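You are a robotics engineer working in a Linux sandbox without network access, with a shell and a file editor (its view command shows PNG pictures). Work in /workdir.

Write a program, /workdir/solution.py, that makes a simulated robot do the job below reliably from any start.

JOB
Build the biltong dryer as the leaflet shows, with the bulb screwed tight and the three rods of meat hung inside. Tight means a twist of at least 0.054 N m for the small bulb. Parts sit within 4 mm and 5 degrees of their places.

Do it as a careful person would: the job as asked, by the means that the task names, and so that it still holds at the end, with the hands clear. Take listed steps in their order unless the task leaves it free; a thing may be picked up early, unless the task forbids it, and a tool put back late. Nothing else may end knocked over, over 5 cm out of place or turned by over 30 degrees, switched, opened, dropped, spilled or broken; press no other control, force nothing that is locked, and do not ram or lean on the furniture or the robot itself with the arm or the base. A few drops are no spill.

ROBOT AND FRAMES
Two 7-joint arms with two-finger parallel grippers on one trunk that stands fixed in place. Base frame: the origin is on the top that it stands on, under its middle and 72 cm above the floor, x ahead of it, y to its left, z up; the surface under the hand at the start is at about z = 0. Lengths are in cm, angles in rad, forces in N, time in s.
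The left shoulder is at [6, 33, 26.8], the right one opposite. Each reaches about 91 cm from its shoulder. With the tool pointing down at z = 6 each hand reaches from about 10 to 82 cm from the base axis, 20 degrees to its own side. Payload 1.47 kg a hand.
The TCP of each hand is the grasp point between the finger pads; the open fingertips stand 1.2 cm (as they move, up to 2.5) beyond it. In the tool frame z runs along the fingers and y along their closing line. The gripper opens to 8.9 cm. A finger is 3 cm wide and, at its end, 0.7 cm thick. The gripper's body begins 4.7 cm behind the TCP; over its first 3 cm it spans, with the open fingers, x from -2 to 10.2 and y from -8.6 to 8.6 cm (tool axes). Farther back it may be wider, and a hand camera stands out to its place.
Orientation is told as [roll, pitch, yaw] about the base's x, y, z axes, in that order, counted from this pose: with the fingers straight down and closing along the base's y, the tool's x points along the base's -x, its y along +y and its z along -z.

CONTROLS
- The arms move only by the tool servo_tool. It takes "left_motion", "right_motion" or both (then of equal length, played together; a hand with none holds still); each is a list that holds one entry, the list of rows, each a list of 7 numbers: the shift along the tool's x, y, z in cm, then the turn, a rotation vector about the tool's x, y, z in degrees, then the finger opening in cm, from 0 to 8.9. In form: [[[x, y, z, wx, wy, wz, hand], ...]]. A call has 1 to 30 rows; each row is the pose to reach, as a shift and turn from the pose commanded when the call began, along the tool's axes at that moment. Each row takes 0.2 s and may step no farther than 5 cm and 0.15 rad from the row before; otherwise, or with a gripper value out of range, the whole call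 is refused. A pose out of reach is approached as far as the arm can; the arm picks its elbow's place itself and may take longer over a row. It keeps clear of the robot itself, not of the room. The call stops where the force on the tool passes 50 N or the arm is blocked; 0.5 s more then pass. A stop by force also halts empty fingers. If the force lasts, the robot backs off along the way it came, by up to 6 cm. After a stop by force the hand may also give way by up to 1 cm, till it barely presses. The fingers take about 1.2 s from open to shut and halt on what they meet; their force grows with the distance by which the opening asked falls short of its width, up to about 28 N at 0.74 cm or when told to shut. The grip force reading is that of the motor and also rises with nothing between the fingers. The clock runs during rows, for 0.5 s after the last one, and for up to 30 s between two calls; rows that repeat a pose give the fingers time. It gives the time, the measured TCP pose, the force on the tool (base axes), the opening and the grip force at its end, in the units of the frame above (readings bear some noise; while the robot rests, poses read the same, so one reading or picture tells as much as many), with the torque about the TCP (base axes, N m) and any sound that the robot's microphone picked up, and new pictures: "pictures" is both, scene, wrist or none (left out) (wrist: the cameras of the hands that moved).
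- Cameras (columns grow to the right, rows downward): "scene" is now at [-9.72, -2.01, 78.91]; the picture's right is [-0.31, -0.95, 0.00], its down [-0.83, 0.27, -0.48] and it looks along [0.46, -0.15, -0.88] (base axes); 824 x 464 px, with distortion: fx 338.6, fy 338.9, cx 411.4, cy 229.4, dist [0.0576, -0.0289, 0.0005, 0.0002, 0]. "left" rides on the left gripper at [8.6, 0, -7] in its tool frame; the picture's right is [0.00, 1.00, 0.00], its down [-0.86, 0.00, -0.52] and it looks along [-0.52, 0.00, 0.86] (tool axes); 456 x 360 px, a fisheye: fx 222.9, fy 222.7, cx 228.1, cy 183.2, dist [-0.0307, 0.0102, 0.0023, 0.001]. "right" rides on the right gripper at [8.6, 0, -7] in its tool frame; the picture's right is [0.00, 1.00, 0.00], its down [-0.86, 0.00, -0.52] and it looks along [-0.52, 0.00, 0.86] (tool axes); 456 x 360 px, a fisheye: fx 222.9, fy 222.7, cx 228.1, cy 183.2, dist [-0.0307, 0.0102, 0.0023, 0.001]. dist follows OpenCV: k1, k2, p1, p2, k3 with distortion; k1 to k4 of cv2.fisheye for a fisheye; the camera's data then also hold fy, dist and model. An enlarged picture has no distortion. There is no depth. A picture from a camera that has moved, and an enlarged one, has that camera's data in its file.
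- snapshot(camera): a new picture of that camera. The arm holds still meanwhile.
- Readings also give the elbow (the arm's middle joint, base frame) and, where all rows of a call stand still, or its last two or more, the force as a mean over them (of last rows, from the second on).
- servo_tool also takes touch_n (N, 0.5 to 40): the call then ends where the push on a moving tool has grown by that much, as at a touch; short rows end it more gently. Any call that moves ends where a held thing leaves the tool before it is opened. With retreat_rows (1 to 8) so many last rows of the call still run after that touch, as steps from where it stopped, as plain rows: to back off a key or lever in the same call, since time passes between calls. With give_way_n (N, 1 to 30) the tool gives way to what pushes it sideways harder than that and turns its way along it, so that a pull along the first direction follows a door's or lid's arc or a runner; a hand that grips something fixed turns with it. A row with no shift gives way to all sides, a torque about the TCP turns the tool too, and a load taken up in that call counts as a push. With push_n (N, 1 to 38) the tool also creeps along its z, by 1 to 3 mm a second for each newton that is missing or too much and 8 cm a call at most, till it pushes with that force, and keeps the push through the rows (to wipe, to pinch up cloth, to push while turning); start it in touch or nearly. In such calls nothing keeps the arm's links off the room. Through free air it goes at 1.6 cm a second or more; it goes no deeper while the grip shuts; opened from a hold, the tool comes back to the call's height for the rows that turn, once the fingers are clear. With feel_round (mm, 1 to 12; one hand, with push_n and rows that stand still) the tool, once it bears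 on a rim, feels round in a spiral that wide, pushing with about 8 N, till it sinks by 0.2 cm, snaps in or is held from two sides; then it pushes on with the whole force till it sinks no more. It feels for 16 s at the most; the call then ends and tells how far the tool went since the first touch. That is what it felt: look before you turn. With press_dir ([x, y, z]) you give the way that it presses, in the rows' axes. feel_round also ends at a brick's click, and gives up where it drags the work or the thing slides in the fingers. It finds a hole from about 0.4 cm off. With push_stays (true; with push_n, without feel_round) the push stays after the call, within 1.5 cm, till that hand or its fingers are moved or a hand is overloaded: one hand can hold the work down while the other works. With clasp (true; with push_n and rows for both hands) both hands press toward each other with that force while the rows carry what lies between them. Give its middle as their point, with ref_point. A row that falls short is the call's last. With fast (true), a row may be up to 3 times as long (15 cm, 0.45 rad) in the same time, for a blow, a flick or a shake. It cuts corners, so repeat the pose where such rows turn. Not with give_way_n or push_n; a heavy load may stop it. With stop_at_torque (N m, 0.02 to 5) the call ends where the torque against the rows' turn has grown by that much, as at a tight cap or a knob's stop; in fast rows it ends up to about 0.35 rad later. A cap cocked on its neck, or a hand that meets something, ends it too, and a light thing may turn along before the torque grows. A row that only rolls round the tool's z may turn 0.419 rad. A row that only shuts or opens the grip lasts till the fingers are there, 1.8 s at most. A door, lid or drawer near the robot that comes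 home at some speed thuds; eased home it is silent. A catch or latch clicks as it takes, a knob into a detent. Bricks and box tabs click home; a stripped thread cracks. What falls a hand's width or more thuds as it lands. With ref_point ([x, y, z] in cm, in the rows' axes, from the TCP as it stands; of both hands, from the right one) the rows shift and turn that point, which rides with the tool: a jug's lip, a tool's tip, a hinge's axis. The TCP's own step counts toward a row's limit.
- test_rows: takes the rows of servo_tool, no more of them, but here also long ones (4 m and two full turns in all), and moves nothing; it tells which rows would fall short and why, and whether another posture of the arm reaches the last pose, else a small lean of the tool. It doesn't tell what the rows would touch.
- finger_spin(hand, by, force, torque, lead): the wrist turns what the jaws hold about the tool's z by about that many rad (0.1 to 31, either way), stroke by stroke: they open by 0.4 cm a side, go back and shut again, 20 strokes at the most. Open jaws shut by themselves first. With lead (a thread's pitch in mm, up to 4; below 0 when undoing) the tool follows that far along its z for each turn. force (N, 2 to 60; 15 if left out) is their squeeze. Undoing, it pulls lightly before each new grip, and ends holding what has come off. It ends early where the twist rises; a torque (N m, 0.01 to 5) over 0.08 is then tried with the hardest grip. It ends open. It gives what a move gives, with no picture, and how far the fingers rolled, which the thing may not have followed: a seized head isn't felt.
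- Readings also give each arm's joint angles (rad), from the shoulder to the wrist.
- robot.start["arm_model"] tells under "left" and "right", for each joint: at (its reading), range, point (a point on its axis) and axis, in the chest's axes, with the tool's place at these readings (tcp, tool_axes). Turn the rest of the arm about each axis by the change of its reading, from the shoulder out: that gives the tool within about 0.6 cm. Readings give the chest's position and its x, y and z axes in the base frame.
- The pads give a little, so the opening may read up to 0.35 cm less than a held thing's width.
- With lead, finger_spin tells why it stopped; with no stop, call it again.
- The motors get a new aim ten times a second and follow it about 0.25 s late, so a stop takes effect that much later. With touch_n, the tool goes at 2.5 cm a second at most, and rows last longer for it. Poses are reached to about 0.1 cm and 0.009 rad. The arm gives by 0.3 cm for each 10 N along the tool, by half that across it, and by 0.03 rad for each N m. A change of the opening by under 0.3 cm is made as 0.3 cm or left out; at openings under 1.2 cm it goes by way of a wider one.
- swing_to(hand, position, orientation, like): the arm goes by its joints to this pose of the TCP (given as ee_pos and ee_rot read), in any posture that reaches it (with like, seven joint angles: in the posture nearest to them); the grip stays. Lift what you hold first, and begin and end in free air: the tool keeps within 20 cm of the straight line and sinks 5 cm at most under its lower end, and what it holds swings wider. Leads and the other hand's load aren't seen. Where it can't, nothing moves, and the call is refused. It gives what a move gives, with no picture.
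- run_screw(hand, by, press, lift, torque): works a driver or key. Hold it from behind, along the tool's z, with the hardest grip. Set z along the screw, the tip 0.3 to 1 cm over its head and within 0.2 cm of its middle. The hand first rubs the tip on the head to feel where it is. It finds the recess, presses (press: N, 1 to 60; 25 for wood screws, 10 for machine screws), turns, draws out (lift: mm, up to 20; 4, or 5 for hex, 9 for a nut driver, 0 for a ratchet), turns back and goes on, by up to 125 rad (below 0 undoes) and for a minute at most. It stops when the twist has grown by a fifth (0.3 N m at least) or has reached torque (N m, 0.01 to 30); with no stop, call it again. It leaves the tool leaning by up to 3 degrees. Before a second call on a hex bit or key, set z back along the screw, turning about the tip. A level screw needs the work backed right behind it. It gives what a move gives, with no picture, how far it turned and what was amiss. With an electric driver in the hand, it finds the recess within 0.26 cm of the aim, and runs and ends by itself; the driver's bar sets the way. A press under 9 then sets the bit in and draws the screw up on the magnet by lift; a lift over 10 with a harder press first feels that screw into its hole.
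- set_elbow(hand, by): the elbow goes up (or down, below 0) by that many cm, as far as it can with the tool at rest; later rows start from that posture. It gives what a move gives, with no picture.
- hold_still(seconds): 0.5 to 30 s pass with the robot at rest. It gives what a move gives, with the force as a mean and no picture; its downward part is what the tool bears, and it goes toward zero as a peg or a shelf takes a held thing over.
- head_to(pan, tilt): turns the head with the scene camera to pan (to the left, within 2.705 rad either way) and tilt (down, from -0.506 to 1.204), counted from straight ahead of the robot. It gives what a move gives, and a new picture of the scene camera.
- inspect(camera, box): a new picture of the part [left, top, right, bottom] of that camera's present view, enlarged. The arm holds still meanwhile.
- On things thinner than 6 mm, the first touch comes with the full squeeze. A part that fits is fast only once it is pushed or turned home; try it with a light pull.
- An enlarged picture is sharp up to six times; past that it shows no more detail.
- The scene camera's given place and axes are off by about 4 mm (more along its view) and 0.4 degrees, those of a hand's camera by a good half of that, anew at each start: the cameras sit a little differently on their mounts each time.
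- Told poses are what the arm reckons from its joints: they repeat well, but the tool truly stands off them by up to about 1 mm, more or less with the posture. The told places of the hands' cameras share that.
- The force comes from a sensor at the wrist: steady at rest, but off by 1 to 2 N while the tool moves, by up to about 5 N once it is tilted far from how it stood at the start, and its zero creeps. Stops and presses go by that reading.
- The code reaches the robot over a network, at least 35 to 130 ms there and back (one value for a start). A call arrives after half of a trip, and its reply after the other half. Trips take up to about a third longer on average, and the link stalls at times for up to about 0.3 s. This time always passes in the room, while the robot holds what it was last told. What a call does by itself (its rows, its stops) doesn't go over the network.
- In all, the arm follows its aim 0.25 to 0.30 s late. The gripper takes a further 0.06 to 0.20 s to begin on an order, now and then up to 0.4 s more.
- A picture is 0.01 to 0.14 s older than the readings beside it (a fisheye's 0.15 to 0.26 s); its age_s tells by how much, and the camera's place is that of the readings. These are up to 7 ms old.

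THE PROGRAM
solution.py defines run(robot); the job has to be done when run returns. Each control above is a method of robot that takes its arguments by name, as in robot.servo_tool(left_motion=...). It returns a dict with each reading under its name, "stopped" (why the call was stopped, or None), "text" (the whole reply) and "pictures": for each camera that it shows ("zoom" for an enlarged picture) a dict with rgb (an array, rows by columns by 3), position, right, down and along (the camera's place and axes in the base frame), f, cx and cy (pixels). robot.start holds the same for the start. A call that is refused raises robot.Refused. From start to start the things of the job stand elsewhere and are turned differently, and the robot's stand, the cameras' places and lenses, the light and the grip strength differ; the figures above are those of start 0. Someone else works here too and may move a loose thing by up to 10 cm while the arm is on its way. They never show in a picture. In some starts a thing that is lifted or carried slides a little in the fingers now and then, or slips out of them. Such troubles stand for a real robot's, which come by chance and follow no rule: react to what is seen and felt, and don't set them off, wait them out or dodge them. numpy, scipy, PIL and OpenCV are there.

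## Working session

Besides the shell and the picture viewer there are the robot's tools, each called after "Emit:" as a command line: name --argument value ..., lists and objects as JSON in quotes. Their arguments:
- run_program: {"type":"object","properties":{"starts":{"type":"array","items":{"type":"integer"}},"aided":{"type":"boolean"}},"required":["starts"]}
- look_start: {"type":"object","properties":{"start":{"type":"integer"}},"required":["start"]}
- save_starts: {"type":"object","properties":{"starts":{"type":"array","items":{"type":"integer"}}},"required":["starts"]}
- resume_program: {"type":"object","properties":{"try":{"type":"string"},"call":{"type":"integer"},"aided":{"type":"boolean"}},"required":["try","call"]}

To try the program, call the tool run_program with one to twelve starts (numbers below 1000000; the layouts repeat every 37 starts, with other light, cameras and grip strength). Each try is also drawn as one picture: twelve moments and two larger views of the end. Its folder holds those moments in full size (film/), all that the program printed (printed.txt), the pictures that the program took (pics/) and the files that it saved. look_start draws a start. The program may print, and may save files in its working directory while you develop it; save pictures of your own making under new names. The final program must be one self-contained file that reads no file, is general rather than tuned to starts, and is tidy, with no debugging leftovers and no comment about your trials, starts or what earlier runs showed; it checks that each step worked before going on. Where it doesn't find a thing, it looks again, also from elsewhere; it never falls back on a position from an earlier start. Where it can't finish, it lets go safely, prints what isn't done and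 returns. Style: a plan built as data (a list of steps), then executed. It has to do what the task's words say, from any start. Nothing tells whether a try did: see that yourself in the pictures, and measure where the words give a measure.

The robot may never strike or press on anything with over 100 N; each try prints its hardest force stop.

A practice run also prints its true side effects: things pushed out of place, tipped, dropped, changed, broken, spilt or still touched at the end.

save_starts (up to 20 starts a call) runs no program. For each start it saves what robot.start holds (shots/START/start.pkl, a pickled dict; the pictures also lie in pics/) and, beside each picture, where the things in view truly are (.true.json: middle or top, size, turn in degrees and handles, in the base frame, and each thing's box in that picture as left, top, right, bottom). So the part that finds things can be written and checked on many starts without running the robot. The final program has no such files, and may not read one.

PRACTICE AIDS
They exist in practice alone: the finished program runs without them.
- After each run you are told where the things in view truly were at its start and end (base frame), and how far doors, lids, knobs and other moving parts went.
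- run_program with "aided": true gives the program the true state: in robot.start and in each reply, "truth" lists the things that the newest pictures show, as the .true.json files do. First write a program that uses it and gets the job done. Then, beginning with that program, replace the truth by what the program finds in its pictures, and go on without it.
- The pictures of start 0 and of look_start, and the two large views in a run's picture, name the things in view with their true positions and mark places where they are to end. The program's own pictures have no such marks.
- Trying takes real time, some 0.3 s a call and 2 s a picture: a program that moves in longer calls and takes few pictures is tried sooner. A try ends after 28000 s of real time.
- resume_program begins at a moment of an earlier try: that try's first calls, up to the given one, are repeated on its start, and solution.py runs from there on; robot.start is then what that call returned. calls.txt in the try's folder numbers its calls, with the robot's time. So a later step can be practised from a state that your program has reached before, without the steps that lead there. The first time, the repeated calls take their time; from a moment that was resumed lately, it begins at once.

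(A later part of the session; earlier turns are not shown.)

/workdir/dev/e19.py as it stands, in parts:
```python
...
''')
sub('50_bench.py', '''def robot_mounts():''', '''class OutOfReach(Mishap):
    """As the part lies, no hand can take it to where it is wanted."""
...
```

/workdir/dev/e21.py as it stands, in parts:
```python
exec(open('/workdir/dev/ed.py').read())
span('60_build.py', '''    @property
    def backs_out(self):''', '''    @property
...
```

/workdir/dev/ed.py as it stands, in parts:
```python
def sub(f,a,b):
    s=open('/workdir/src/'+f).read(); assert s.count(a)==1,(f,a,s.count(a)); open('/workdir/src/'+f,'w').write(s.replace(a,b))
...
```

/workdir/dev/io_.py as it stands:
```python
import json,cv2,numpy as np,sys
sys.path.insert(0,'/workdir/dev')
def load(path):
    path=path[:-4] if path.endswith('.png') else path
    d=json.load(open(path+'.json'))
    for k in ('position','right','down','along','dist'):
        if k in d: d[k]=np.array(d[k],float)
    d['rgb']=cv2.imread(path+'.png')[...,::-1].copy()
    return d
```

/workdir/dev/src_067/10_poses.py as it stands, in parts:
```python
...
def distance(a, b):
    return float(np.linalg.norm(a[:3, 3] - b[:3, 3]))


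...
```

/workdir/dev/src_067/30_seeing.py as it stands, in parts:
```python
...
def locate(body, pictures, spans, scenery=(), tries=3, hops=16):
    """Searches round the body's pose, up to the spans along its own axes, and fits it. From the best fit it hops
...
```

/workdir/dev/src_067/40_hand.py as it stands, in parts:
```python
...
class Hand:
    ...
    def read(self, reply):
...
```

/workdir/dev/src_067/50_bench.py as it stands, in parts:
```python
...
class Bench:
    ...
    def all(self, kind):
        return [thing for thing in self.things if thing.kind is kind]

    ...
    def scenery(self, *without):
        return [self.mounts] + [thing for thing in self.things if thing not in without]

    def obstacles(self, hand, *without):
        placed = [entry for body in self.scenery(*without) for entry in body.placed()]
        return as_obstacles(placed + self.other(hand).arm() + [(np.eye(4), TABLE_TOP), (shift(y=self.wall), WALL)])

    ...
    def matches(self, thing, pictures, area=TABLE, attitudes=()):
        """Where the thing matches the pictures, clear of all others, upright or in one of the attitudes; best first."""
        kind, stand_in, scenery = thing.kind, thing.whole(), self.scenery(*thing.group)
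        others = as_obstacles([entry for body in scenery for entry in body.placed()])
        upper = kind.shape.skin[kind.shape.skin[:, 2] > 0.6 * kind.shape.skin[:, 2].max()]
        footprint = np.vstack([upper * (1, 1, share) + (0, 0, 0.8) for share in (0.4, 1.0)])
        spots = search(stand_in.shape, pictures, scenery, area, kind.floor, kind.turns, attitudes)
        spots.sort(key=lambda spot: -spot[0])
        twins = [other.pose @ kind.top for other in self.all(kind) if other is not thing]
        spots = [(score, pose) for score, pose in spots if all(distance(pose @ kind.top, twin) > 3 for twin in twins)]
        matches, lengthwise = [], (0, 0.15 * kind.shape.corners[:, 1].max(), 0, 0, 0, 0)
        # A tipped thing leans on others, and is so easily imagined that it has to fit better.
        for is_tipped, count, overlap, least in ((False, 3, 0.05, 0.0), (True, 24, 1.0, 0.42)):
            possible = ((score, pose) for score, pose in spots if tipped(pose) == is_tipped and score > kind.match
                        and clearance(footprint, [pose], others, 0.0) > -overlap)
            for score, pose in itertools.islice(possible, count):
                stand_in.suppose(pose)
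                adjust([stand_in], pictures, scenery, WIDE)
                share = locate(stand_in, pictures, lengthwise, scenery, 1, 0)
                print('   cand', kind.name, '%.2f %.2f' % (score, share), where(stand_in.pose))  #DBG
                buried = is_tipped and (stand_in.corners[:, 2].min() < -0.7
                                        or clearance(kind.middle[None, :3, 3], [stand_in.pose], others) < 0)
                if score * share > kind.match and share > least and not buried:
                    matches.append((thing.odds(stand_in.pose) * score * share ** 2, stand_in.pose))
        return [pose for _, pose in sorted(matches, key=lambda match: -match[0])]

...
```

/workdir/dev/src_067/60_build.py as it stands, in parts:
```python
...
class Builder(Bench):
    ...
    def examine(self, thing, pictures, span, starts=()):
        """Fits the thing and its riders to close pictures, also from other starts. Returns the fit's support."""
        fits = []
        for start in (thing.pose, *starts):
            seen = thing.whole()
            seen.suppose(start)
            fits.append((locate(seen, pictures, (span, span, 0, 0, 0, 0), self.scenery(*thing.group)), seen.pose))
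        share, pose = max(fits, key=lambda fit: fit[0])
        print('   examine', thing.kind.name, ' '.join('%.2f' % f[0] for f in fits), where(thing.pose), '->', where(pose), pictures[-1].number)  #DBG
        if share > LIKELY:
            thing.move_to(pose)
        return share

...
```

```bash
cd /workdir && cat src/40_hand.py; cat dev/spy.py; ls dev; cat dev/st.py
```

```text
# ---------------------------------------------------------------- cameras and arms

INNERMOST, INNERMOST_VIEW = 22.0, 26.0
LOWEST_WRIST, MOST_FOLDED = 16.0, 20.0
WOUND = 1.0
ELBOW_ROOM, ELBOW_DRIFT = 14.0, 0.7


class Camera:
    def __init__(self, robot, name, doubt):
        self.robot, self.name = robot, name
        self.mount = Estimate(np.eye(4), doubt)
        self.lens = Picture(robot.start['pictures'][name], self.mount)
        self.told = self.lens.told

    def box_round(self, points):
        """The box of the present view that holds the points."""
        rows, columns = self.lens.rgb.shape[:2]
        size = np.array([columns, rows])
        pixels = np.clip(self.lens.pixels(apply(inverse(self.told @ self.mount.pose), points)), 0, size)
        half = np.maximum(np.ptp(pixels, axis=0) / 2, size / 12)
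        middle = np.clip((pixels.min(axis=0) + pixels.max(axis=0)) / 2, half, size - half)
        return [int(value) for value in (*(middle - half), *(middle + half))]

    def point(self, pan, tilt_down):
        """Turns the head that carries this camera."""
        self.told = Picture(self.robot.head_to(pan=pan, tilt=tilt_down)['pictures'][self.name], self.mount).told

    def take(self, points=None, screens=()):
        """A picture of the whole view, or one enlarged round the points."""
        if points is None:
            data = self.robot.snapshot(camera=self.name)['pictures'][self.name]
        else:
            data = self.robot.inspect(camera=self.name, box=self.box_round(points))['pictures']['zoom']
        return Picture(data, self.mount, None, screens)


class Hand:
    """One arm with its gripper. Its aim is the pose last commanded, its pose the one measured."""

    def __init__(self, robot, side):
        self.robot, self.side = robot, side
        self.outward = 1 if side == 'left' else -1
        self.shoulder = np.array([6.0, 33.0 * self.outward])
        self.camera = Camera(robot, side, (0.25, 0.25, 0.5, 0.005, 0.005, 0.005))
        self.camera_place = inverse(self.told_pose(robot.start)) @ self.camera.told
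        self.opening = OPEN
        self.read(robot.start)
        self.aim = self.pose

    def told_pose(self, reply):
        rotation = Rotation.from_euler('xyz', reply[self.side + '_ee_rot']).as_matrix()
        return make_pose(reply[self.side + '_ee_pos'], rotation) @ DOWN

    def read(self, reply):
        self.reply = reply
        self.pose = self.told_pose(reply)
        self.camera.told = self.pose @ self.camera_place
        self.width = reply[self.side + '_grip_width']
        self.joints = reply[self.side + '_joint angles']
        self.elbow = np.array(reply[self.side + '_elbow'])
        self.fell_short = any('out of reach' in key for key in reply)
        self.blocked = 'blocked' in (reply.get('stopped') or '')
        if any('leant' in key for key in reply): print('LEANT', [key for key in reply if 'leant' in key], self.elbow, self.joints)  #DBG

    def placed(self):
        return [(self.pose, solid) for solid in gripper_solids(round(float(np.clip(self.width, 0, OPEN)), 1))]

    def arm(self):
        """The hand, the forearm and the upper arm as solids."""
        ball = np.array(circle(6, 0, 8) + circle(4, 4.5, 8) + circle(4, -4.5, 8))
        ends = (apply(self.pose, (0, 0, -28)), (*self.shoulder, 27))
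        links = [Solid(np.vstack([ball + self.elbow, ball + end])) for end in ends]
        return self.placed() + [(np.eye(4), link) for link in links]

    def motion(self, poses):
        rows, last = [], np.zeros(3)
        for pose in poses:
            change = difference(self.aim, pose)
            either_way = (change[3:], change[3:] - 2 * PI * unit(change[3:]))
            last = min(either_way, key=lambda vector: np.linalg.norm(vector - last))
            rows.append([*map(float, change[:3]), *map(float, np.degrees(last)), float(self.opening)])
        return {self.side + '_motion': [rows]}

    def follow(self, poses, **options):
        """Moves through the poses; returns whether nothing stopped the hand."""
        poses = [row for start, end in zip([self.aim, *poses], poses) for row in straight(start, end, 4.8)]
        for first in range(0, len(poses), 30):
            batch = poses[first:first + 30]
            self.read(self.robot.servo_tool(**self.motion(batch), **options))
            error = difference(batch[-1], self.pose)
            stopped = self.reply['stopped'] or self.fell_short
            strayed = np.linalg.norm(error[:3]) > 0.15 or np.linalg.norm(error[3:]) > 0.01
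            self.aim = self.pose if stopped or strayed else nudged(batch[-1], 0.3 * error)
            if stopped:
                return False
        return True

    def retrace(self, poses):
        """Goes back to the first of the poses from wherever among them the hand is."""
        nearest = np.argmin([separation(self.aim, pose, 10) for pose in poses])
        return self.line(poses[max(nearest - 1, 0)]) and self.follow(poses[:nearest][::-1])

    def line(self, goal, step=3.0, **options):
        return self.follow(straight(self.aim, goal, step), **options)

    def grip(self, opening):
        self.opening = opening
        self.follow([self.aim])

    @property
    def wound(self):
        """Whether the upper arm has turned so far about itself that the shoulder may come to its end."""
        return abs(self.joints[2]) > WOUND

    def raise_elbow(self, allowed=0.4):
        """Keeps the arm from winding up, as long as that can be done with the tool at rest."""
        if allowed < abs(self.joints[2]) < PI / 2:
            self.read(self.robot.set_elbow(hand=self.side, by=30))
            print('   elbow', self.side, self.elbow, self.joints[2], self.reply['stopped'])  #DBG

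    def cruise(self, poses, wall):
        """Follows poses through free air. The elbow drifts sideways as the wrist rolls, so near the wall, which lies
        at that y, it is raised again every few rows."""
        while poses:
            count = int(np.clip((self.elbow[1] - wall - 4) / ELBOW_DRIFT, 5, 30))
            if not self.follow(poses[:count]):
                return False
            poses = poses[count:]
            if self.elbow[1] - wall < ELBOW_ROOM: print('   near wall %.1f' % (self.elbow[1] - wall), self.joints[2], count)  #DBG
            if self.elbow[1] - wall < ELBOW_ROOM:
                self.raise_elbow(0.1)
        self.raise_elbow()
        return True

    def swing(self, goal):
        """Goes by the joints into the arm's plain posture at the goal, straying on the way. Returns whether it went."""
        bearing, _, _, roll, _, _ = self.polar(goal)
        plain = [-self.outward * bearing, -0.6, 0.0, 2.2, 0.0, 1.5, self.outward * (roll - PI)]
        angles = Rotation.from_matrix((goal @ inverse(DOWN))[:3, :3]).as_euler('xyz')
        print('   swing', self.side, self.joints)  #DBG
        try:
            self.read(self.robot.swing_to(hand=self.side, position=goal[:3, 3].tolist(), orientation=angles.tolist(),
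                                          like=list(map(float, plain))))
        except self.robot.Refused:
            print('   swung not')  #DBG
            return False
        self.aim = self.pose
        print('   swung', self.joints, self.reply['stopped'])  #DBG
        return not self.reply['stopped']

    def polar(self, pose):
        """Bearing and radius from the shoulder, height, the wrist's roll and the two leans."""
        x, y = pose[:2, 3] - self.shoulder
        bearing, yaw = math.atan2(y, x), heading(pose @ inverse(DOWN))
        leans = rotvec(pose @ inverse(DOWN) @ turn(z=-yaw))[:2]
        return np.array([bearing, math.hypot(x, y), pose[2, 3], (yaw - bearing) % (2 * PI), *leans])

    def strain(self, pose):
        """How awkward a pose is for the wrist and the shoulder; infinite where it is hopeless."""
        roll, wrist = self.polar(pose)[3], apply(pose, (0, 0, -25))
        radius = np.linalg.norm(wrist[:2] - self.shoulder)
        folded = radius - np.linalg.norm(pose[:2, 3] - self.shoulder) > MOST_FOLDED
        if min(roll, 2 * PI - roll) < 0.3 or not 19 < radius < 76 or wrist[2] < LOWEST_WRIST or folded:
            return math.inf
        return 1.5 * max(0.0, abs(roll - PI) - 2.1) + 0.15 * max(0.0, 26 - radius, radius - 68)

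    def viewpoint(self, target, bearing, elevation, reach):
        """The pose that puts the camera on that bearing and elevation from the target, clear of the fingers, but so far
        from the shoulder that the elbow does not stick out behind."""
        eye = np.add(target, reach * np.array([math.cos(bearing) * math.cos(elevation),
                                               math.sin(bearing) * math.cos(elevation), math.sin(elevation)]))
        pose = shift(*eye) @ tool_pose((0, 0, 0), bearing + PI, elevation - 1.25) @ shift(-8.6, 0, 7)
        outwards = pose[:2, 3] - self.shoulder
        return shift(*unit(outwards) * max(0.0, INNERMOST_VIEW - np.linalg.norm(outwards))) @ pose

    def sweep(self, start, goal, bulge=0.0):
        """Poses round the shoulder from start to goal, bulging outwards by so much, that never roll the wrist
        through its stop."""
        first, last = self.polar(start), self.polar(goal)
        close_by = level_distance(start, self.aim) < 12
        if close_by and np.allclose(start[:3, :3], self.aim[:3, :3], atol=0.05):
            roll = PI + self.outward * self.joints[6]
            first[3] = roll + wrap(first[3] - roll)
        span = last - first
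        length = math.hypot(span[0] * (max(first[1], last[1]) + max(bulge, 0)), abs(span[1]) + PI * abs(bulge), span[2])
        count = max(1, math.ceil(max(length / 4.0, math.hypot(span[0] + span[3], span[4], span[5]) / 0.13)))
        poses = []
        for share in np.arange(1, count + 1) / count:
            bearing, radius, z, roll, lean_x, lean_y = first + share * span
            radius = max(radius + bulge * math.sin(PI * share), min(radius, INNERMOST))
            place = self.shoulder + radius * np.array([math.cos(bearing), math.sin(bearing)])
            poses.append(shift(*place, z) @ turn(lean_x, lean_y) @ turn(z=bearing + roll) @ DOWN)
        return poses

    def way(self, start, goal, height, lead, bulge):
        """Straight up to the height, lead cm towards the goal, on round the shoulder, and straight down."""
        above_start, above_goal = (shift(z=max(0.0, height - pose[2, 3])) @ pose for pose in (start, goal))
        ahead = shift(*lead * unit(above_goal[:2, 3] - above_start[:2, 3])) @ above_start
        across = [above_start] + straight(above_start, ahead, 2.0) + self.sweep(ahead, above_goal, bulge)
        return straight(start, above_start, 4.0), across, [above_goal] + straight(above_goal, goal, 4.0)

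    def reaches(self, poses):
        picks = np.unique(np.linspace(0, len(poses) - 1, 30).round().astype(int))
        reply = self.robot.test_rows(**self.motion([poses[k] for k in picks]))
        if 'every row is in reach' not in reply['text']: print('   no reach:', str([v for k, v in reply.items() if 'short' in k])[:150])  #DBG
        return 'every row is in reach' in reply['text']


import pickle as _pickle
_LOG = []
_take = Camera.take
def _spy_take(self, points=None, screens=()):
    p = _take(self, points, screens)
    _LOG.append(dict(camera=self.name, data={k: v for k, v in p.data.items()}, tag=_TAG[0], mount=self.mount.pose.copy(),
                     screens=[(a,b.corners) for a,b in screens], hands={h.side: (h.pose.copy(), h.width) for h in _HANDS}))
    with open('shot_%03d.pkl' % len(_LOG), 'wb') as f: _pickle.dump(_LOG[-1], f)
    p.number = len(_LOG); _LOG[-1] = None
    return p
Camera.take = _spy_take
_HANDS = []; _TAG = ['']
_init = Hand.__init__
def _spy_init(self, *a):
    _init(self, *a); _HANDS[:] = [h for h in _HANDS if h.side != self.side] + [self]
Hand.__init__ = _spy_init
np.set_printoptions(precision=3, suppress=True, linewidth=200)
def say(h, tag=''):
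    r = h.reply; s = h.side
    print(tag, r['time_s'], r[s + '_ee_pos'], 'F', r[s + '_contact_force'], 'T', r[s + '_ft_torque'], 'w', h.width, (r['stopped'] or '').split('): ')[-1][:40],
          [str(v)[:200] for k, v in r.items() if 'reach' in k] or '', h.joints if any('reach' in k for k in r) else '')
def where(p): return '(%.2f %.2f %.2f y%.1f t%.1f)' % (*p[:3, 3], math.degrees(heading(p)), math.degrees(tilt(p)))

QUIET = False
_out = open('log.txt', 'w')
_print = print
def print(*a, **k):
    _print(*a, **k, file=_out); _out.flush()
    if not QUIET and not str(a[0]).startswith((' ', '==', 'calib')): _print(*a, **k)
def tilt(pose): return math.acos(np.clip(pose[2, 2], -1, 1))
basic.py
body.py
body_carry.py
body_damp.py
body_damp2.py
body_damp3.py
body_damp4.py
body_drop2.py
body_drop3.py
body_drop4.py
body_drop5.py
body_lost.py
body_swing.py
e10.py
e11.py
e12.py
e13.py
e14.py
e15.py
e16.py
e17.py
e19.py
e20.py
e21.py
e9.py
ed.py
eng.py
fake.py
final.sh
grid_body.py
hand0.py
io_.py
kit0.py
lost.sh
mk.sh
mont.py
probe_data.py
rect.py
rectv.py
refine.py
solution_035.py
solution_037.py
solution_052.py
solution_056.py
solution_067.py
spy.py
src_018
src_021
src_024
src_028
src_029
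src_031
src_033
src_034
src_035
src_037
src_040
src_046
src_052
src_056
src_063
src_067
src_pre_tidy
st.py
t1.py
t10.py
t11.py
t12.py
t13.py
t14.py
t15.py
t16.py
t17.py
t18.py
t19.py
t2.py
t20.py
t3.py
t4.py
t45.py
t5.py
t50.py
t51.py
t52.py
t53.py
t6.py
t60.py
t61.py
t62.py
t63.py
t64.py
t65.py
t7.py
t70.py
t71.py
t72.py
t73.py
t74.py
t75.py
t76.py
t77.py
t78.py
t8.py
t9.py
where.py
x.sh
y.sh
z.sh
exec(open('/workdir/dev/eng.py').read())
KINDS={k.name: k for k in (BASE, BULB, GUARD, DISH, BOARD, PANE, ROD, LID, FAN, LEAFLET, RACK, STAND)}
def state(run,k):
    st=pickle.load(open(f'/workdir/runs/{run}/state_{k:02d}.pkl','rb')); things=[]
    for n,pose,place,_ in st['things']:
        t=Thing(KINDS[n],pose); t.riders=[]; t.built=place is not None and place is not False; things.append(t)
    for t,(_,_,_,h) in zip(things,st['things']):
        if h is not None: t.ride(things[h])
    return things
def shot(run,k): return pickle.load(open(f'/workdir/runs/{run}/shot_{k:03d}.pkl','rb'))
```

```bash
cd /workdir && ls runs/067_start152/film runs/067_start152/pics | grep -v json | tr '\n' ' ' | cut -c1-3000; cat runs/067_start152/printed.txt; cat dev/mont.py; cat dev/body.py; cat dev/eng.py
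```

```text
runs/067_start152/film: 00_0s.png 01_43s.png 02_103s.png 03_163s.png 04_277s.png 05_386s.png 06_542s.png 07_677s.png 08_922s.png 09_1080s.png 10_1185s.png 11_1276s.png  runs/067_start152/pics: 000_left.png 000_right.png 000_scene.png 001_scene.png 009_zoom.png 012_left.png 016_left.png 019_left.png 023_zoom.png 026_zoom.png 030_zoom.png 033_right.png 038_right.png 042_right.png 045_zoom.png 050_zoom.png 051_zoom.png 052_scene.png 062_zoom.png 063_zoom.png 064_left.png 067_zoom.png 070_zoom.png 074_zoom.png 075_zoom.png 076_zoom.png 109_zoom.png 110_zoom.png 111_zoom.png 118_zoom.png 119_zoom.png 121_zoom.png 124_zoom.png 129_zoom.png 130_zoom.png 131_zoom.png 134_zoom.png 135_zoom.png 136_zoom.png 143_zoom.png 144_zoom.png 145_zoom.png 151_zoom.png 152_zoom.png 154_zoom.png 158_zoom.png 162_zoom.png 163_zoom.png 164_zoom.png 171_zoom.png 172_zoom.png 173_zoom.png 179_zoom.png 180_zoom.png 182_zoom.png 186_zoom.png 191_zoom.png 192_zoom.png 193_zoom.png 200_zoom.png 201_zoom.png 202_zoom.png 208_zoom.png 209_zoom.png 210_left.png 212_zoom.png 215_zoom.png 220_zoom.png 221_zoom.png 222_zoom.png 228_zoom.png 229_zoom.png 230_zoom.png 236_zoom.png 237_zoom.png 238_left.png 241_zoom.png 244_zoom.png 247_zoom.png 248_zoom.png 249_zoom.png 255_zoom.png 256_zoom.png 257_zoom.png 264_zoom.png 265_zoom.png 266_left.png 268_zoom.png 271_zoom.png 281_zoom.png 282_zoom.png 284_zoom.png 287_zoom.png 296_zoom.png 297_zoom.png 300_zoom.png 303_zoom.png 306_zoom.png 307_zoom.png 308_zoom.png 316_zoom.png 317_zoom.png 318_zoom.png 324_zoom.png 325_zoom.png 326_left.png 328_zoom.png 331_zoom.png 341_zoom.png 342_zoom.png 344_left.png 345_scene.png 348_left.png 351_left.png 355_left.png 360_scene.png 364_zoom.png 367_zoom.png 368_zoom.png 374_zoom.png 375_zoom.png 378_zoom.png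 381_zoom.png 384_left.png 385_scene.png 388_left.png 391_left.png 395_left.png 400_scene.png 403_zoom.png 407_zoom.png 408_zoom.png 414_zoom.png 415_zoom.png 417_zoom.png 420_zoom.png 423_left.png 424_scene.png 427_left.png 430_left.png 434_left.png 439_scene.png 442_zoom.png 445_zoom.png 446_zoom.png 450_zoom.png 453_zoom.png 454_zoom.png 457_zoom.png 460_zoom.png 461_zoom.png 470_zoom.png 471_zoom.png 474_zoom.png 477_zoom.png 480_zoom.png 481_zoom.png 482_zoom.png 489_zoom.png 490_zoom.png 491_zoom.png 498_zoom.png 499_zoom.png 500_right.png 503_zoom.png 506_zoom.png 509_zoom.png 510_zoom.png 511_zoom.png 514_zoom.png 515_zoom.png 516_zoom.png 522_zoom.png 523_zoom.png 524_zoom.png 525_zoom.png 526_zoom.png 527_zoom.png 528_zoom.png 529_zoom.png 536_zoom.png 537_zoom.png 539_right.png 541_zoom.png 544_zoom.png 548_zoom.png 549_zoom.png 550_zoom.png 553_zoom.png 554_zoom.png 555_zoom.png 561_zoom.png 562_zoom.png 563_zoom.png 564_zoom.png 565_zoom.png 566_zoom.png 567_zoom.png 568_zoom.png 576_zoom.png 577_zoom.png 578_right.png 580_zoom.png 583_zoom.png 587_zoom.png 588_zoom.png 589_zoom.png 592_zoom.png 593_zoom.png 594_zoom.png 600_zoom.png 601_zoom.png 602_zoom.png 603_zoom.png 604_zoom.
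slide the far pane down its grooves: the pane slipped from the fingers
slide the far pane down its grooves: the pane slipped from the fingers
slide the near pane down its grooves: the pane slipped from the fingers
slide the near pane down its grooves: the pane was not where it had been
slide the near pane down its grooves: the pane was not where it had been
slide the near pane down its grooves: the pane slipped from the fingers
set the fan in the collar: the fan was not where it had been
Stopped: the fan is nowhere to be seen. Not done: set the fan in the collar.
import sys,cv2,numpy as np
# mont.py out cols scale files...
out,cols,sc=sys.argv[1],int(sys.argv[2]),float(sys.argv[3])
ims=[cv2.imread(f) for f in sys.argv[4:]]
ims=[cv2.resize(i,None,fx=sc,fy=sc,interpolation=cv2.INTER_AREA if sc<1 else cv2.INTER_CUBIC) for i in ims]
h=max(i.shape[0] for i in ims);w=max(i.shape[1] for i in ims)
rows=(len(ims)+cols-1)//cols
M=np.zeros((rows*h,cols*w,3),np.uint8)
for k,i in enumerate(ims):
    cv2.putText(i,sys.argv[4+k].split('/')[-1][:-4],(3,14),0,0.45,(0,255,255),1)
    M[k//cols*h:k//cols*h+i.shape[0],k%cols*w:k%cols*w+i.shape[1]]=i
cv2.imwrite(out,M)
FIRST, LAST, STATE = %s, %s, %r
class _Counter:
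    def __init__(s, robot): s._r = robot; s.n = 0; s.start = robot.start; s.Refused = robot.Refused
    def __getattr__(s, k):
        f = getattr(s._r, k)
        def g(**kw):
            s.n += 1; return f(**kw)
        return g
def _dump(b, name):
    import sys
    ids = {id(t): k for k, t in enumerate(b.things)}
    st = dict(things=[(t.kind.name, t.pose, t.built, ids.get(id(t.holder))) for t in b.things], wall=b.wall, calls=b.robot.n, start=b.robot.start, told=b.scene.told,
              mounts=[c.mount.pose for c in (b.scene, b.hands[0].camera, b.hands[1].camera)], hands=[(h.aim, h.opening, h.reply) for h in b.hands])
    _pickle.dump(st, open(name, 'wb'))
def _load(robot, name):
    st = _pickle.load(open(name, 'rb')); robot.start = st['start']; robot.n = st['calls']; b = Builder(robot)
    kinds = {k.name: k for k in (BASE, BULB, GUARD, DISH, BOARD, PANE, ROD, LID, FAN, LEAFLET, RACK, STAND)}
    for n, pose, place, _ in st['things']:
        t = Thing(kinds[n], pose); t.riders = []; t.built = place is not None and place is not False; b.things.append(t)
    for t, (_, _, _, h) in zip(b.things, st['things']):
        if h is not None: t.ride(b.things[h])
    b.base = b.all(BASE)[0]; b.wall = st['wall'] if 'wall' in st else st['room'][1][:, 1].max()
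    for c, m in zip((b.scene, b.hands[0].camera, b.hands[1].camera), st['mounts']): c.mount.pose = m; c.mount.doubt(FIXED)
    for h, (aim, op, rep) in zip(b.hands, st['hands']): h.aim, h.opening = aim, op; h.read(rep)
    b.safe_height = 0.0; b.scene.told = st.get('told', b.scene.told)
    return b
def run(robot):
    import time
    robot = _Counter(robot)
    if STATE: b = _load(robot, '/workdir/runs/' + STATE + '/state_%%02d.pkl' %% FIRST)
    else:
        b = Builder(robot); b.survey()
        for t in b.things: print(' ',t.kind.name, where(t.pose))
    for k in range(FIRST, LAST):
        _dump(b, 'state_%%02d.pkl' %% k); print('== step', k, PLAN[k].name, 'calls', robot.n, 'cpu %%.0f' %% time.process_time(), [h.joints[2] for h in b.hands]); _TAG[0] = str(k)
        try: b.perform(PLAN[k])
        except GiveUp as e: print('GIVE UP', k, e); b.stand_back(); return
    _dump(b, 'state_%%02d.pkl' %% LAST); print('== end calls', robot.n)
    if LAST == len(PLAN): b.stand_back()
import sys,glob,json
sys.path.insert(0,'/workdir/dev')
from io_ import load
for f in sorted(glob.glob('/workdir/src/*.py')): exec(compile(open(f).read(),f,'exec'))
np.set_printoptions(precision=3,suppress=True,linewidth=160)
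def overlay(bodies,pic,sc=2,scenery=()):
    im=cv2.resize(pic.rgb.astype(np.uint8)[...,::-1],None,fx=sc,fy=sc,interpolation=cv2.INTER_CUBIC)
    for t in traces(bodies,[pic],scenery):
        o,s,_=t.match(0.)
        for p,sp,oo,ss,n in zip(t.pixels,t.span,o,s,t.noise):
            col=(0,255,0) if abs(oo)<1.6*n and ss>.35 else (0,0,255)
            a,b=[tuple(int(v) for v in (((p+k*sp)+.5)*sc-.5)*16) for k in(-.25,.25)]
            cv2.line(im,a,b,col,1,cv2.LINE_AA,4)
    return im
def outline(im,pic,placed,sc,col=(0,255,255)):
    for pose,s in placed:
        P=apply(pose,s.facets.reshape(-1,3))
        if (apply(inverse(pic.pose),P)[:,2]<.5).any(): continue
        px=((pic.project(P)+.5)*sc-.5)
        cv2.polylines(im,[cv2.convexHull(np.clip(px,-5000,5000).astype(np.int32))],True,col,1,cv2.LINE_AA)
    return im
def sheet(ims,cols,out='/workdir/pics/a.png'):
    h=max(i.shape[0] for i in ims);w=max(i.shape[1] for i in ims);rows=(len(ims)+cols-1)//cols
    M=np.zeros((rows*h,cols*w,3),np.uint8)
    for k,i in enumerate(ims): M[k//cols*h:k//cols*h+i.shape[0],k%cols*w:k%cols*w+i.shape[1]]=i
    cv2.imwrite(out,M)
import pickle
def shots(run):
    out=[]
    for f in sorted(glob.glob(f'/workdir/runs/{run}/shot_*.pkl')): out.append(pickle.load(open(f,'rb')))
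    return out
def screens_of(s): return [(a,Solid(b)) for a,b in s['screens']] if 'screens' in s else [(p,so) for p,w in s['hands'].values() for so in gripper_solids(round(float(np.clip(w,0,OPEN)),1))]
def pic_of(s,mount=None,slack=None): return Picture(s['data'],mount or Estimate(s['mount']),slack,screens_of(s))
def rectify(p,frame,z,hx,hy,res=20,grid=2):
    xs=np.arange(hx,-hx,-1/res);ys=np.arange(hy,-hy,-1/res)
    G=np.stack(np.broadcast_arrays(xs[:,None],ys[None,:],z),-1)
    px=p.project(apply(frame,G)).astype(np.float32)
    im=cv2.remap(p.rgb.astype(np.uint8)[...,::-1].copy(),px,None,cv2.INTER_CUBIC)
    for x in np.arange(-int(hx/grid)*grid,hx,grid):
        r=int((hx-x)*res);cv2.line(im,(0,r),(8,r),(0,255,255),1);cv2.putText(im,'%g'%x,(9,r+4),0,.35,(0,255,255))
        for y in np.arange(-int(hy/grid)*grid,hy,grid): cv2.circle(im,(int((hy-y)*res),r),1,(0,255,255),-1)
    for y in np.arange(-int(hy/grid)*grid,hy,grid):
        c=int((hy-y)*res);cv2.putText(im,'%g'%y,(c-8,10),0,.35,(0,255,255))
    return im
def truth(start):
    T={}
    for c in('scene','left','right'):
        for t in json.load(open(f'/workdir/shots/{start%37}/pics/000_{c}.true.json'))['things']: T[t['name'],tuple(t['centre'])]=t
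    return list(T.values())
def true_poses(start,name):
    return [shift(t['centre'][0],t['centre'][1],t['centre'][2]-t['size'][2]/2)@turn(z=math.radians(t['yaw']+(180 if 'board' in name else 90))) for t in sorted(truth(start),key=lambda t:t['centre']) if name in t['name']]
def where(p): return '(%.2f %.2f %.2f y%.1f t%.1f)' % (*p[:3, 3], math.degrees(heading(p)), math.degrees(tilt(p)))
def tilt(pose): return math.acos(np.clip(pose[2, 2], -1, 1))
```

```bash
cd /workdir && P=runs/067_start152/pics; python dev/mont.py pics/a.png 5 0.42 $P/271_zoom.png $P/281_zoom.png $P/287_zoom.png $P/296_zoom.png $P/303_zoom.png $P/306_zoom.png $P/308_zoom.png $P/317_zoom.png $P/318_zoom.png $P/331_zoom.png $P/342_zoom.png $P/345_scene.png $P/360_scene.png $P/368_zoom.png $P/375_zoom.png $P/381_zoom.png $P/385_scene.png $P/400_scene.png $P/408_zoom.png $P/415_zoom.png $P/420_zoom.png $P/424_scene.png $P/439_scene.png $P/446_zoom.png $P/454_zoom.png $P/461_zoom.png $P/471_zoom.png $P/477_zoom.png $P/482_zoom.png $P/491_zoom.png
```

```text
(no output)
```

View /workdir/pics/a.png

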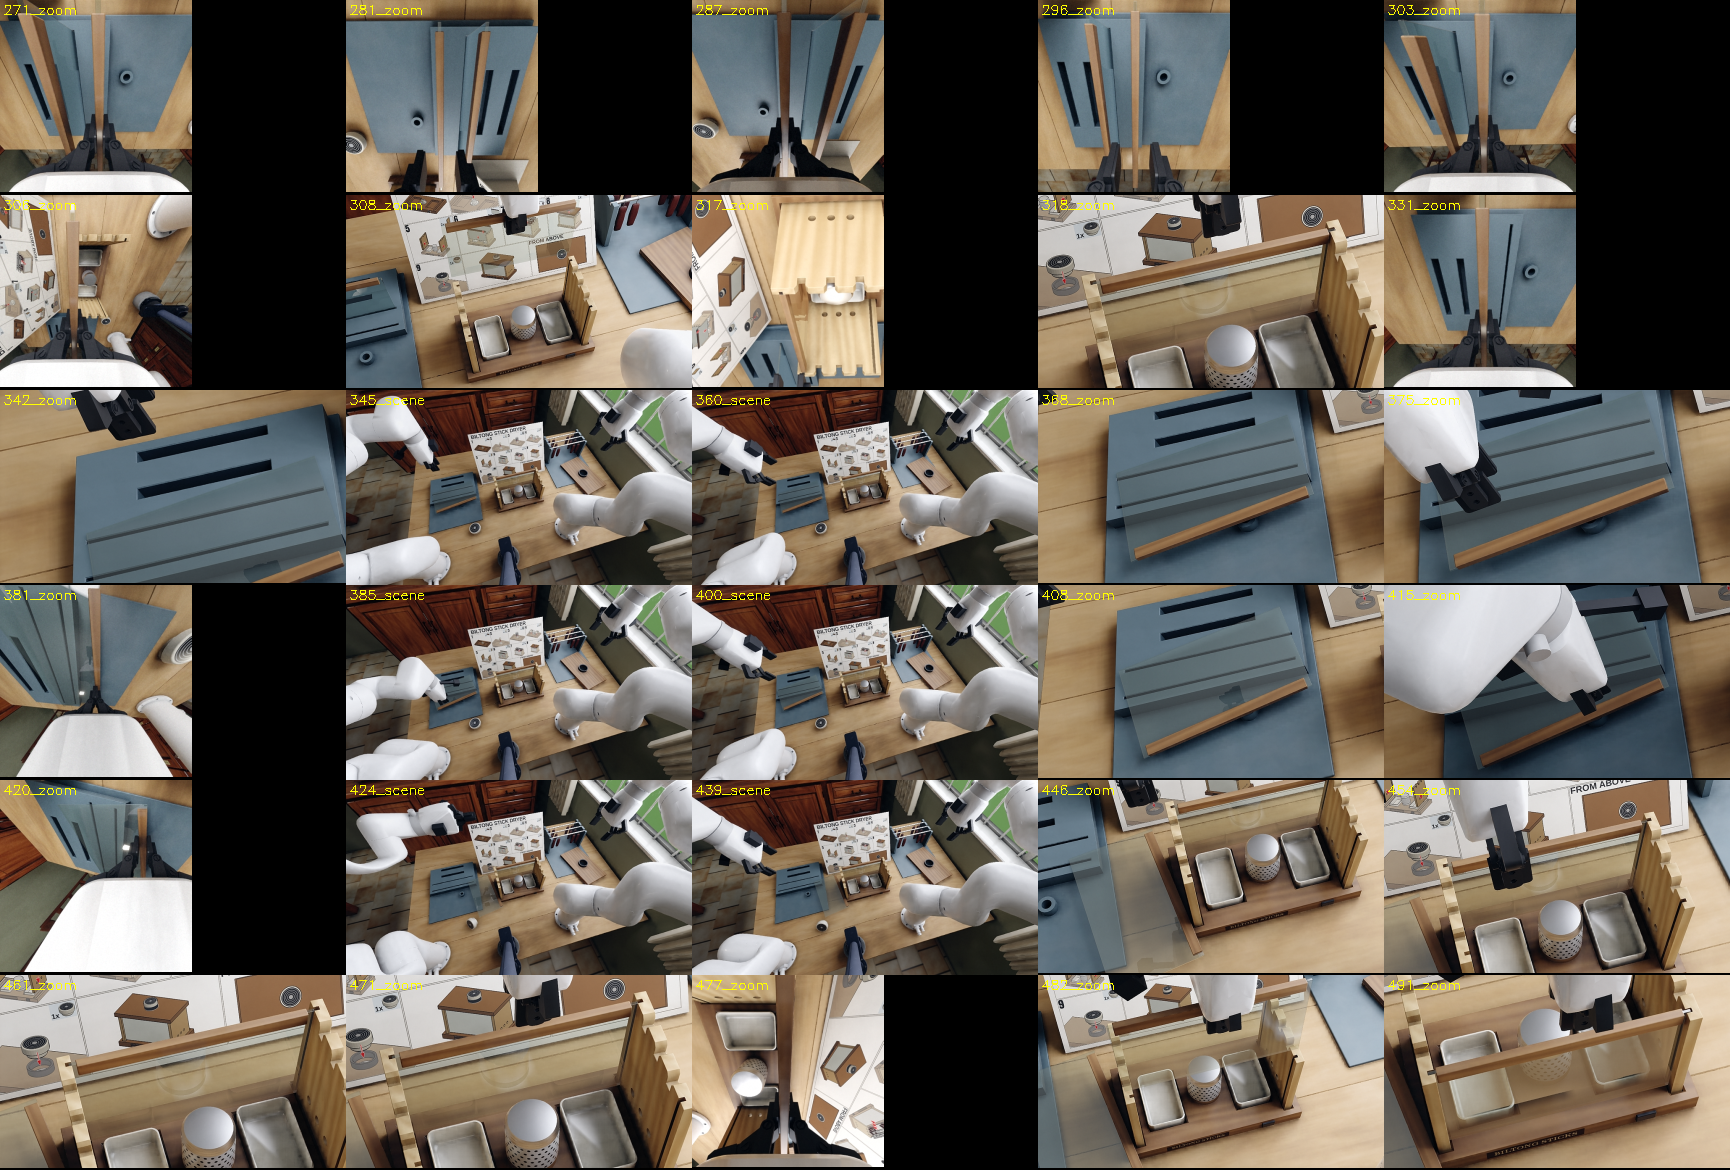

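```bash
cd /workdir && cat > dev/e22.py <<'EOF'
exec(open('/workdir/dev/ed.py').read())
sub('50_bench.py', '''    def obstacles(self, hand, *without):''', '''    def taken(self, thing, pose):
        """Whether the pose is that of another thing of this kind, which is already built in."""
        top = thing.kind.top
        return any(other.built and distance(pose @ top, other.pose @ top) < 2
                   for other in self.all(thing.kind) if other is not thing)

    def obstacles(self, hand, *without):''')
sub('50_bench.py', '''share > least and not buried:''', '''share > least and not (buried or self.taken(thing, stand_in.pose)):''')
sub('60_build.py', '''            fits.append((locate(seen, pictures, (span, span, 0, 0, 0, 0), self.scenery(*thing.group)), seen.pose))
''', '''            share = locate(seen, pictures, (span, span, 0, 0, 0, 0), self.scenery(*thing.group))
            fits.append((0.0 if self.taken(thing, seen.pose) else share, seen.pose))
''')
EOF
python dev/e22.py && dev/z.sh 0 8
```

```text
(no output)
```

Emit:
run_program --starts '[151,152]'

```text
start 151: the program ran to its end; ended at 629 s after 322 calls; force stops 0; side effects: none; picture: runs/068_start151/film.png
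truly, at the start (base frame, cm): dryer base middle [31.0, -13.5, 2.2], turned -90.0 degrees; bulb guard middle [11.3, 20.9, 3.3], turned -50.0 degrees; drip dish middle [23.9, 37.5, 1.9], turned 76.0 degrees; end board middle [48.1, 23.0, 8.1], turned 180.0 degrees; window pane middle [39.5, 23.0, 7.4], turned -90.0 degrees; drip dish middle [27.3, 25.0, 2.0], turned -90.0 degrees; end board middle [52.7, 23.0, 8.1], turned 180.0 degrees; window pane middle [43.7, 23.0, 7.4], turned -90.0 degrees; rod of biltong middle [42.3, -54.1, 8.6], turned -81.0 degrees; rod of biltong middle [46.5, -53.5, 8.6], turned -81.0 degrees; rod of biltong middle [50.6, -52.8, 8.6], turned -81.0 degrees; dryer lid middle [29.3, -56.2, 2.3], turned -81.0 degrees; round fan middle [25.5, 16.0, 2.2], turned -90.0 degrees; small bulb middle [34.1, 19.0, 3.3], turned -90.0 degrees; panel rack middle [38.5, 23.0, 1.6], turned -90.0 degrees; biltong dryer leaflet middle [54.0, -15.0, 13.3], turned -87.0 degrees
truly, at the end (base frame, cm): dryer base middle [31.0, -13.5, 2.2], turned -90.0 degrees; bulb guard middle [31.2, -13.4, 5.7], turned -49.0 degrees; drip dish middle [31.1, -20.3, 2.3], turned -90.0 degrees; end board middle [31.1, -25.0, 8.4], turned 90.0 degrees; window pane middle [36.6, -13.5, 9.1], turned -90.0 degrees; drip dish middle [31.2, -6.7, 2.3], turned -90.0 degrees; end board middle [31.2, -2.0, 8.4], turned -90.0 degrees; window pane middle [25.7, -13.5, 9.1], turned -90.0 degrees; rod of biltong middle [42.3, -54.1, 8.6], turned -81.0 degrees; rod of biltong middle [46.5, -53.5, 8.6], turned -81.0 degrees; rod of biltong middle [50.6, -52.8, 8.6], turned -81.0 degrees; dryer lid middle [29.3, -56.2, 2.3], turned -81.0 degrees; round fan middle [25.4, 16.0, 2.2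], turned -90.0 degrees; biltong dryer leaflet middle [54.0, -15.0, 13.3], turned -87.0 degrees; rod stand middle [37.4, -54.9, 7.1], turned -81.0 degrees
set the right dish in its pocket: the dish was not where it had been

start 152: the program ran to its end; ended at 1321 s after 645 calls; force stops 0; side effects: none; picture: runs/068_start152/film.png
truly, at the start (base frame, cm): dryer base middle [31.0, -13.5, 2.2], turned -90.0 degrees; bulb guard middle [61.0, 15.8, 3.3], turned -131.0 degrees; drip dish middle [24.5, 36.6, 2.0], turned 144.0 degrees; end board middle [48.1, 23.0, 8.1], turned 180.0 degrees; window pane middle [39.5, 23.0, 7.4], turned -90.0 degrees; drip dish middle [24.6, 24.6, 2.0], turned -26.0 degrees; end board middle [52.7, 23.0, 8.1], turned 180.0 degrees; window pane middle [43.7, 23.0, 7.4], turned -90.0 degrees; rod of biltong middle [51.4, -51.2, 8.6], turned -89.0 degrees; rod of biltong middle [55.6, -51.2, 8.6], turned -89.0 degrees; rod of biltong middle [59.8, -51.1, 8.6], turned -89.0 degrees; dryer lid middle [34.3, -56.9, 2.3], turned -166.0 degrees; round fan middle [18.0, 13.5, 1.5], turned -90.0 degrees; small bulb middle [34.1, 19.0, 3.3], turned -90.0 degrees; panel rack middle [38.5, 23.0, 1.6], turned -90.0 degrees; biltong dryer leaflet middle [54.5, -14.7, 13.3], turned -90.0 degrees
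truly, at the end (base frame, cm): dryer base middle [31.0, -13.5, 2.2], turned -90.0 degrees; bulb guard middle [31.2, -13.5, 5.7], turned -176.0 degrees; drip dish middle [31.3, -6.6, 2.3], turned 90.0 degrees; end board middle [31.2, -25.0, 8.4], turned 90.0 degrees; window pane middle [39.4, 23.0, 7.4], turned -90.0 degrees; drip dish middle [31.2, -20.2, 2.3], turned -90.0 degrees; end board middle [48.4, 23.0, 8.7], turned -180.0 degrees; window pane middle [43.4, 23.0, 7.4], turned -90.0 degrees; rod of biltong middle [51.4, -51.2, 8.6], turned -89.0 degrees; rod of biltong middle [55.6, -51.2, 8.6], turned -89.0 degrees; rod of biltong middle [59.8, -51.1, 8.6], turned -89.0 degrees; dryer lid middle [34.3, -56.9, 2.3], turned -166.0 degrees; round fan middle [18.0, 13.5, 1.5], turned -90.0 degrees; panel rack middle [38.4, 23.0, 1.6], turned -90.0 degrees; rod stand middle [46.4, -51.3, 7.1], turned -89.0 degrees
SLIP end board (52.69 23.12 15.61 y-0.2 t0.5) 422.3
stand the left board in its slot: the end board slipped from the fingers
stand the left board in its slot: the end board was not where it had been
stand the left board in its slot: the end board was not where it had been
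stand the left board in its slot: neither hand can take the end board to its place
stand the left board in its slot: neither hand can take the end board to its place
stand the left board in its slot: neither hand can take the end board to its place
stand the left board in its slot: the end board was not where it had been
stand the left board in its slot: the end board was not where it had been
GIVE UP 5 too many attempts to stand the left board in its slot have failed
```

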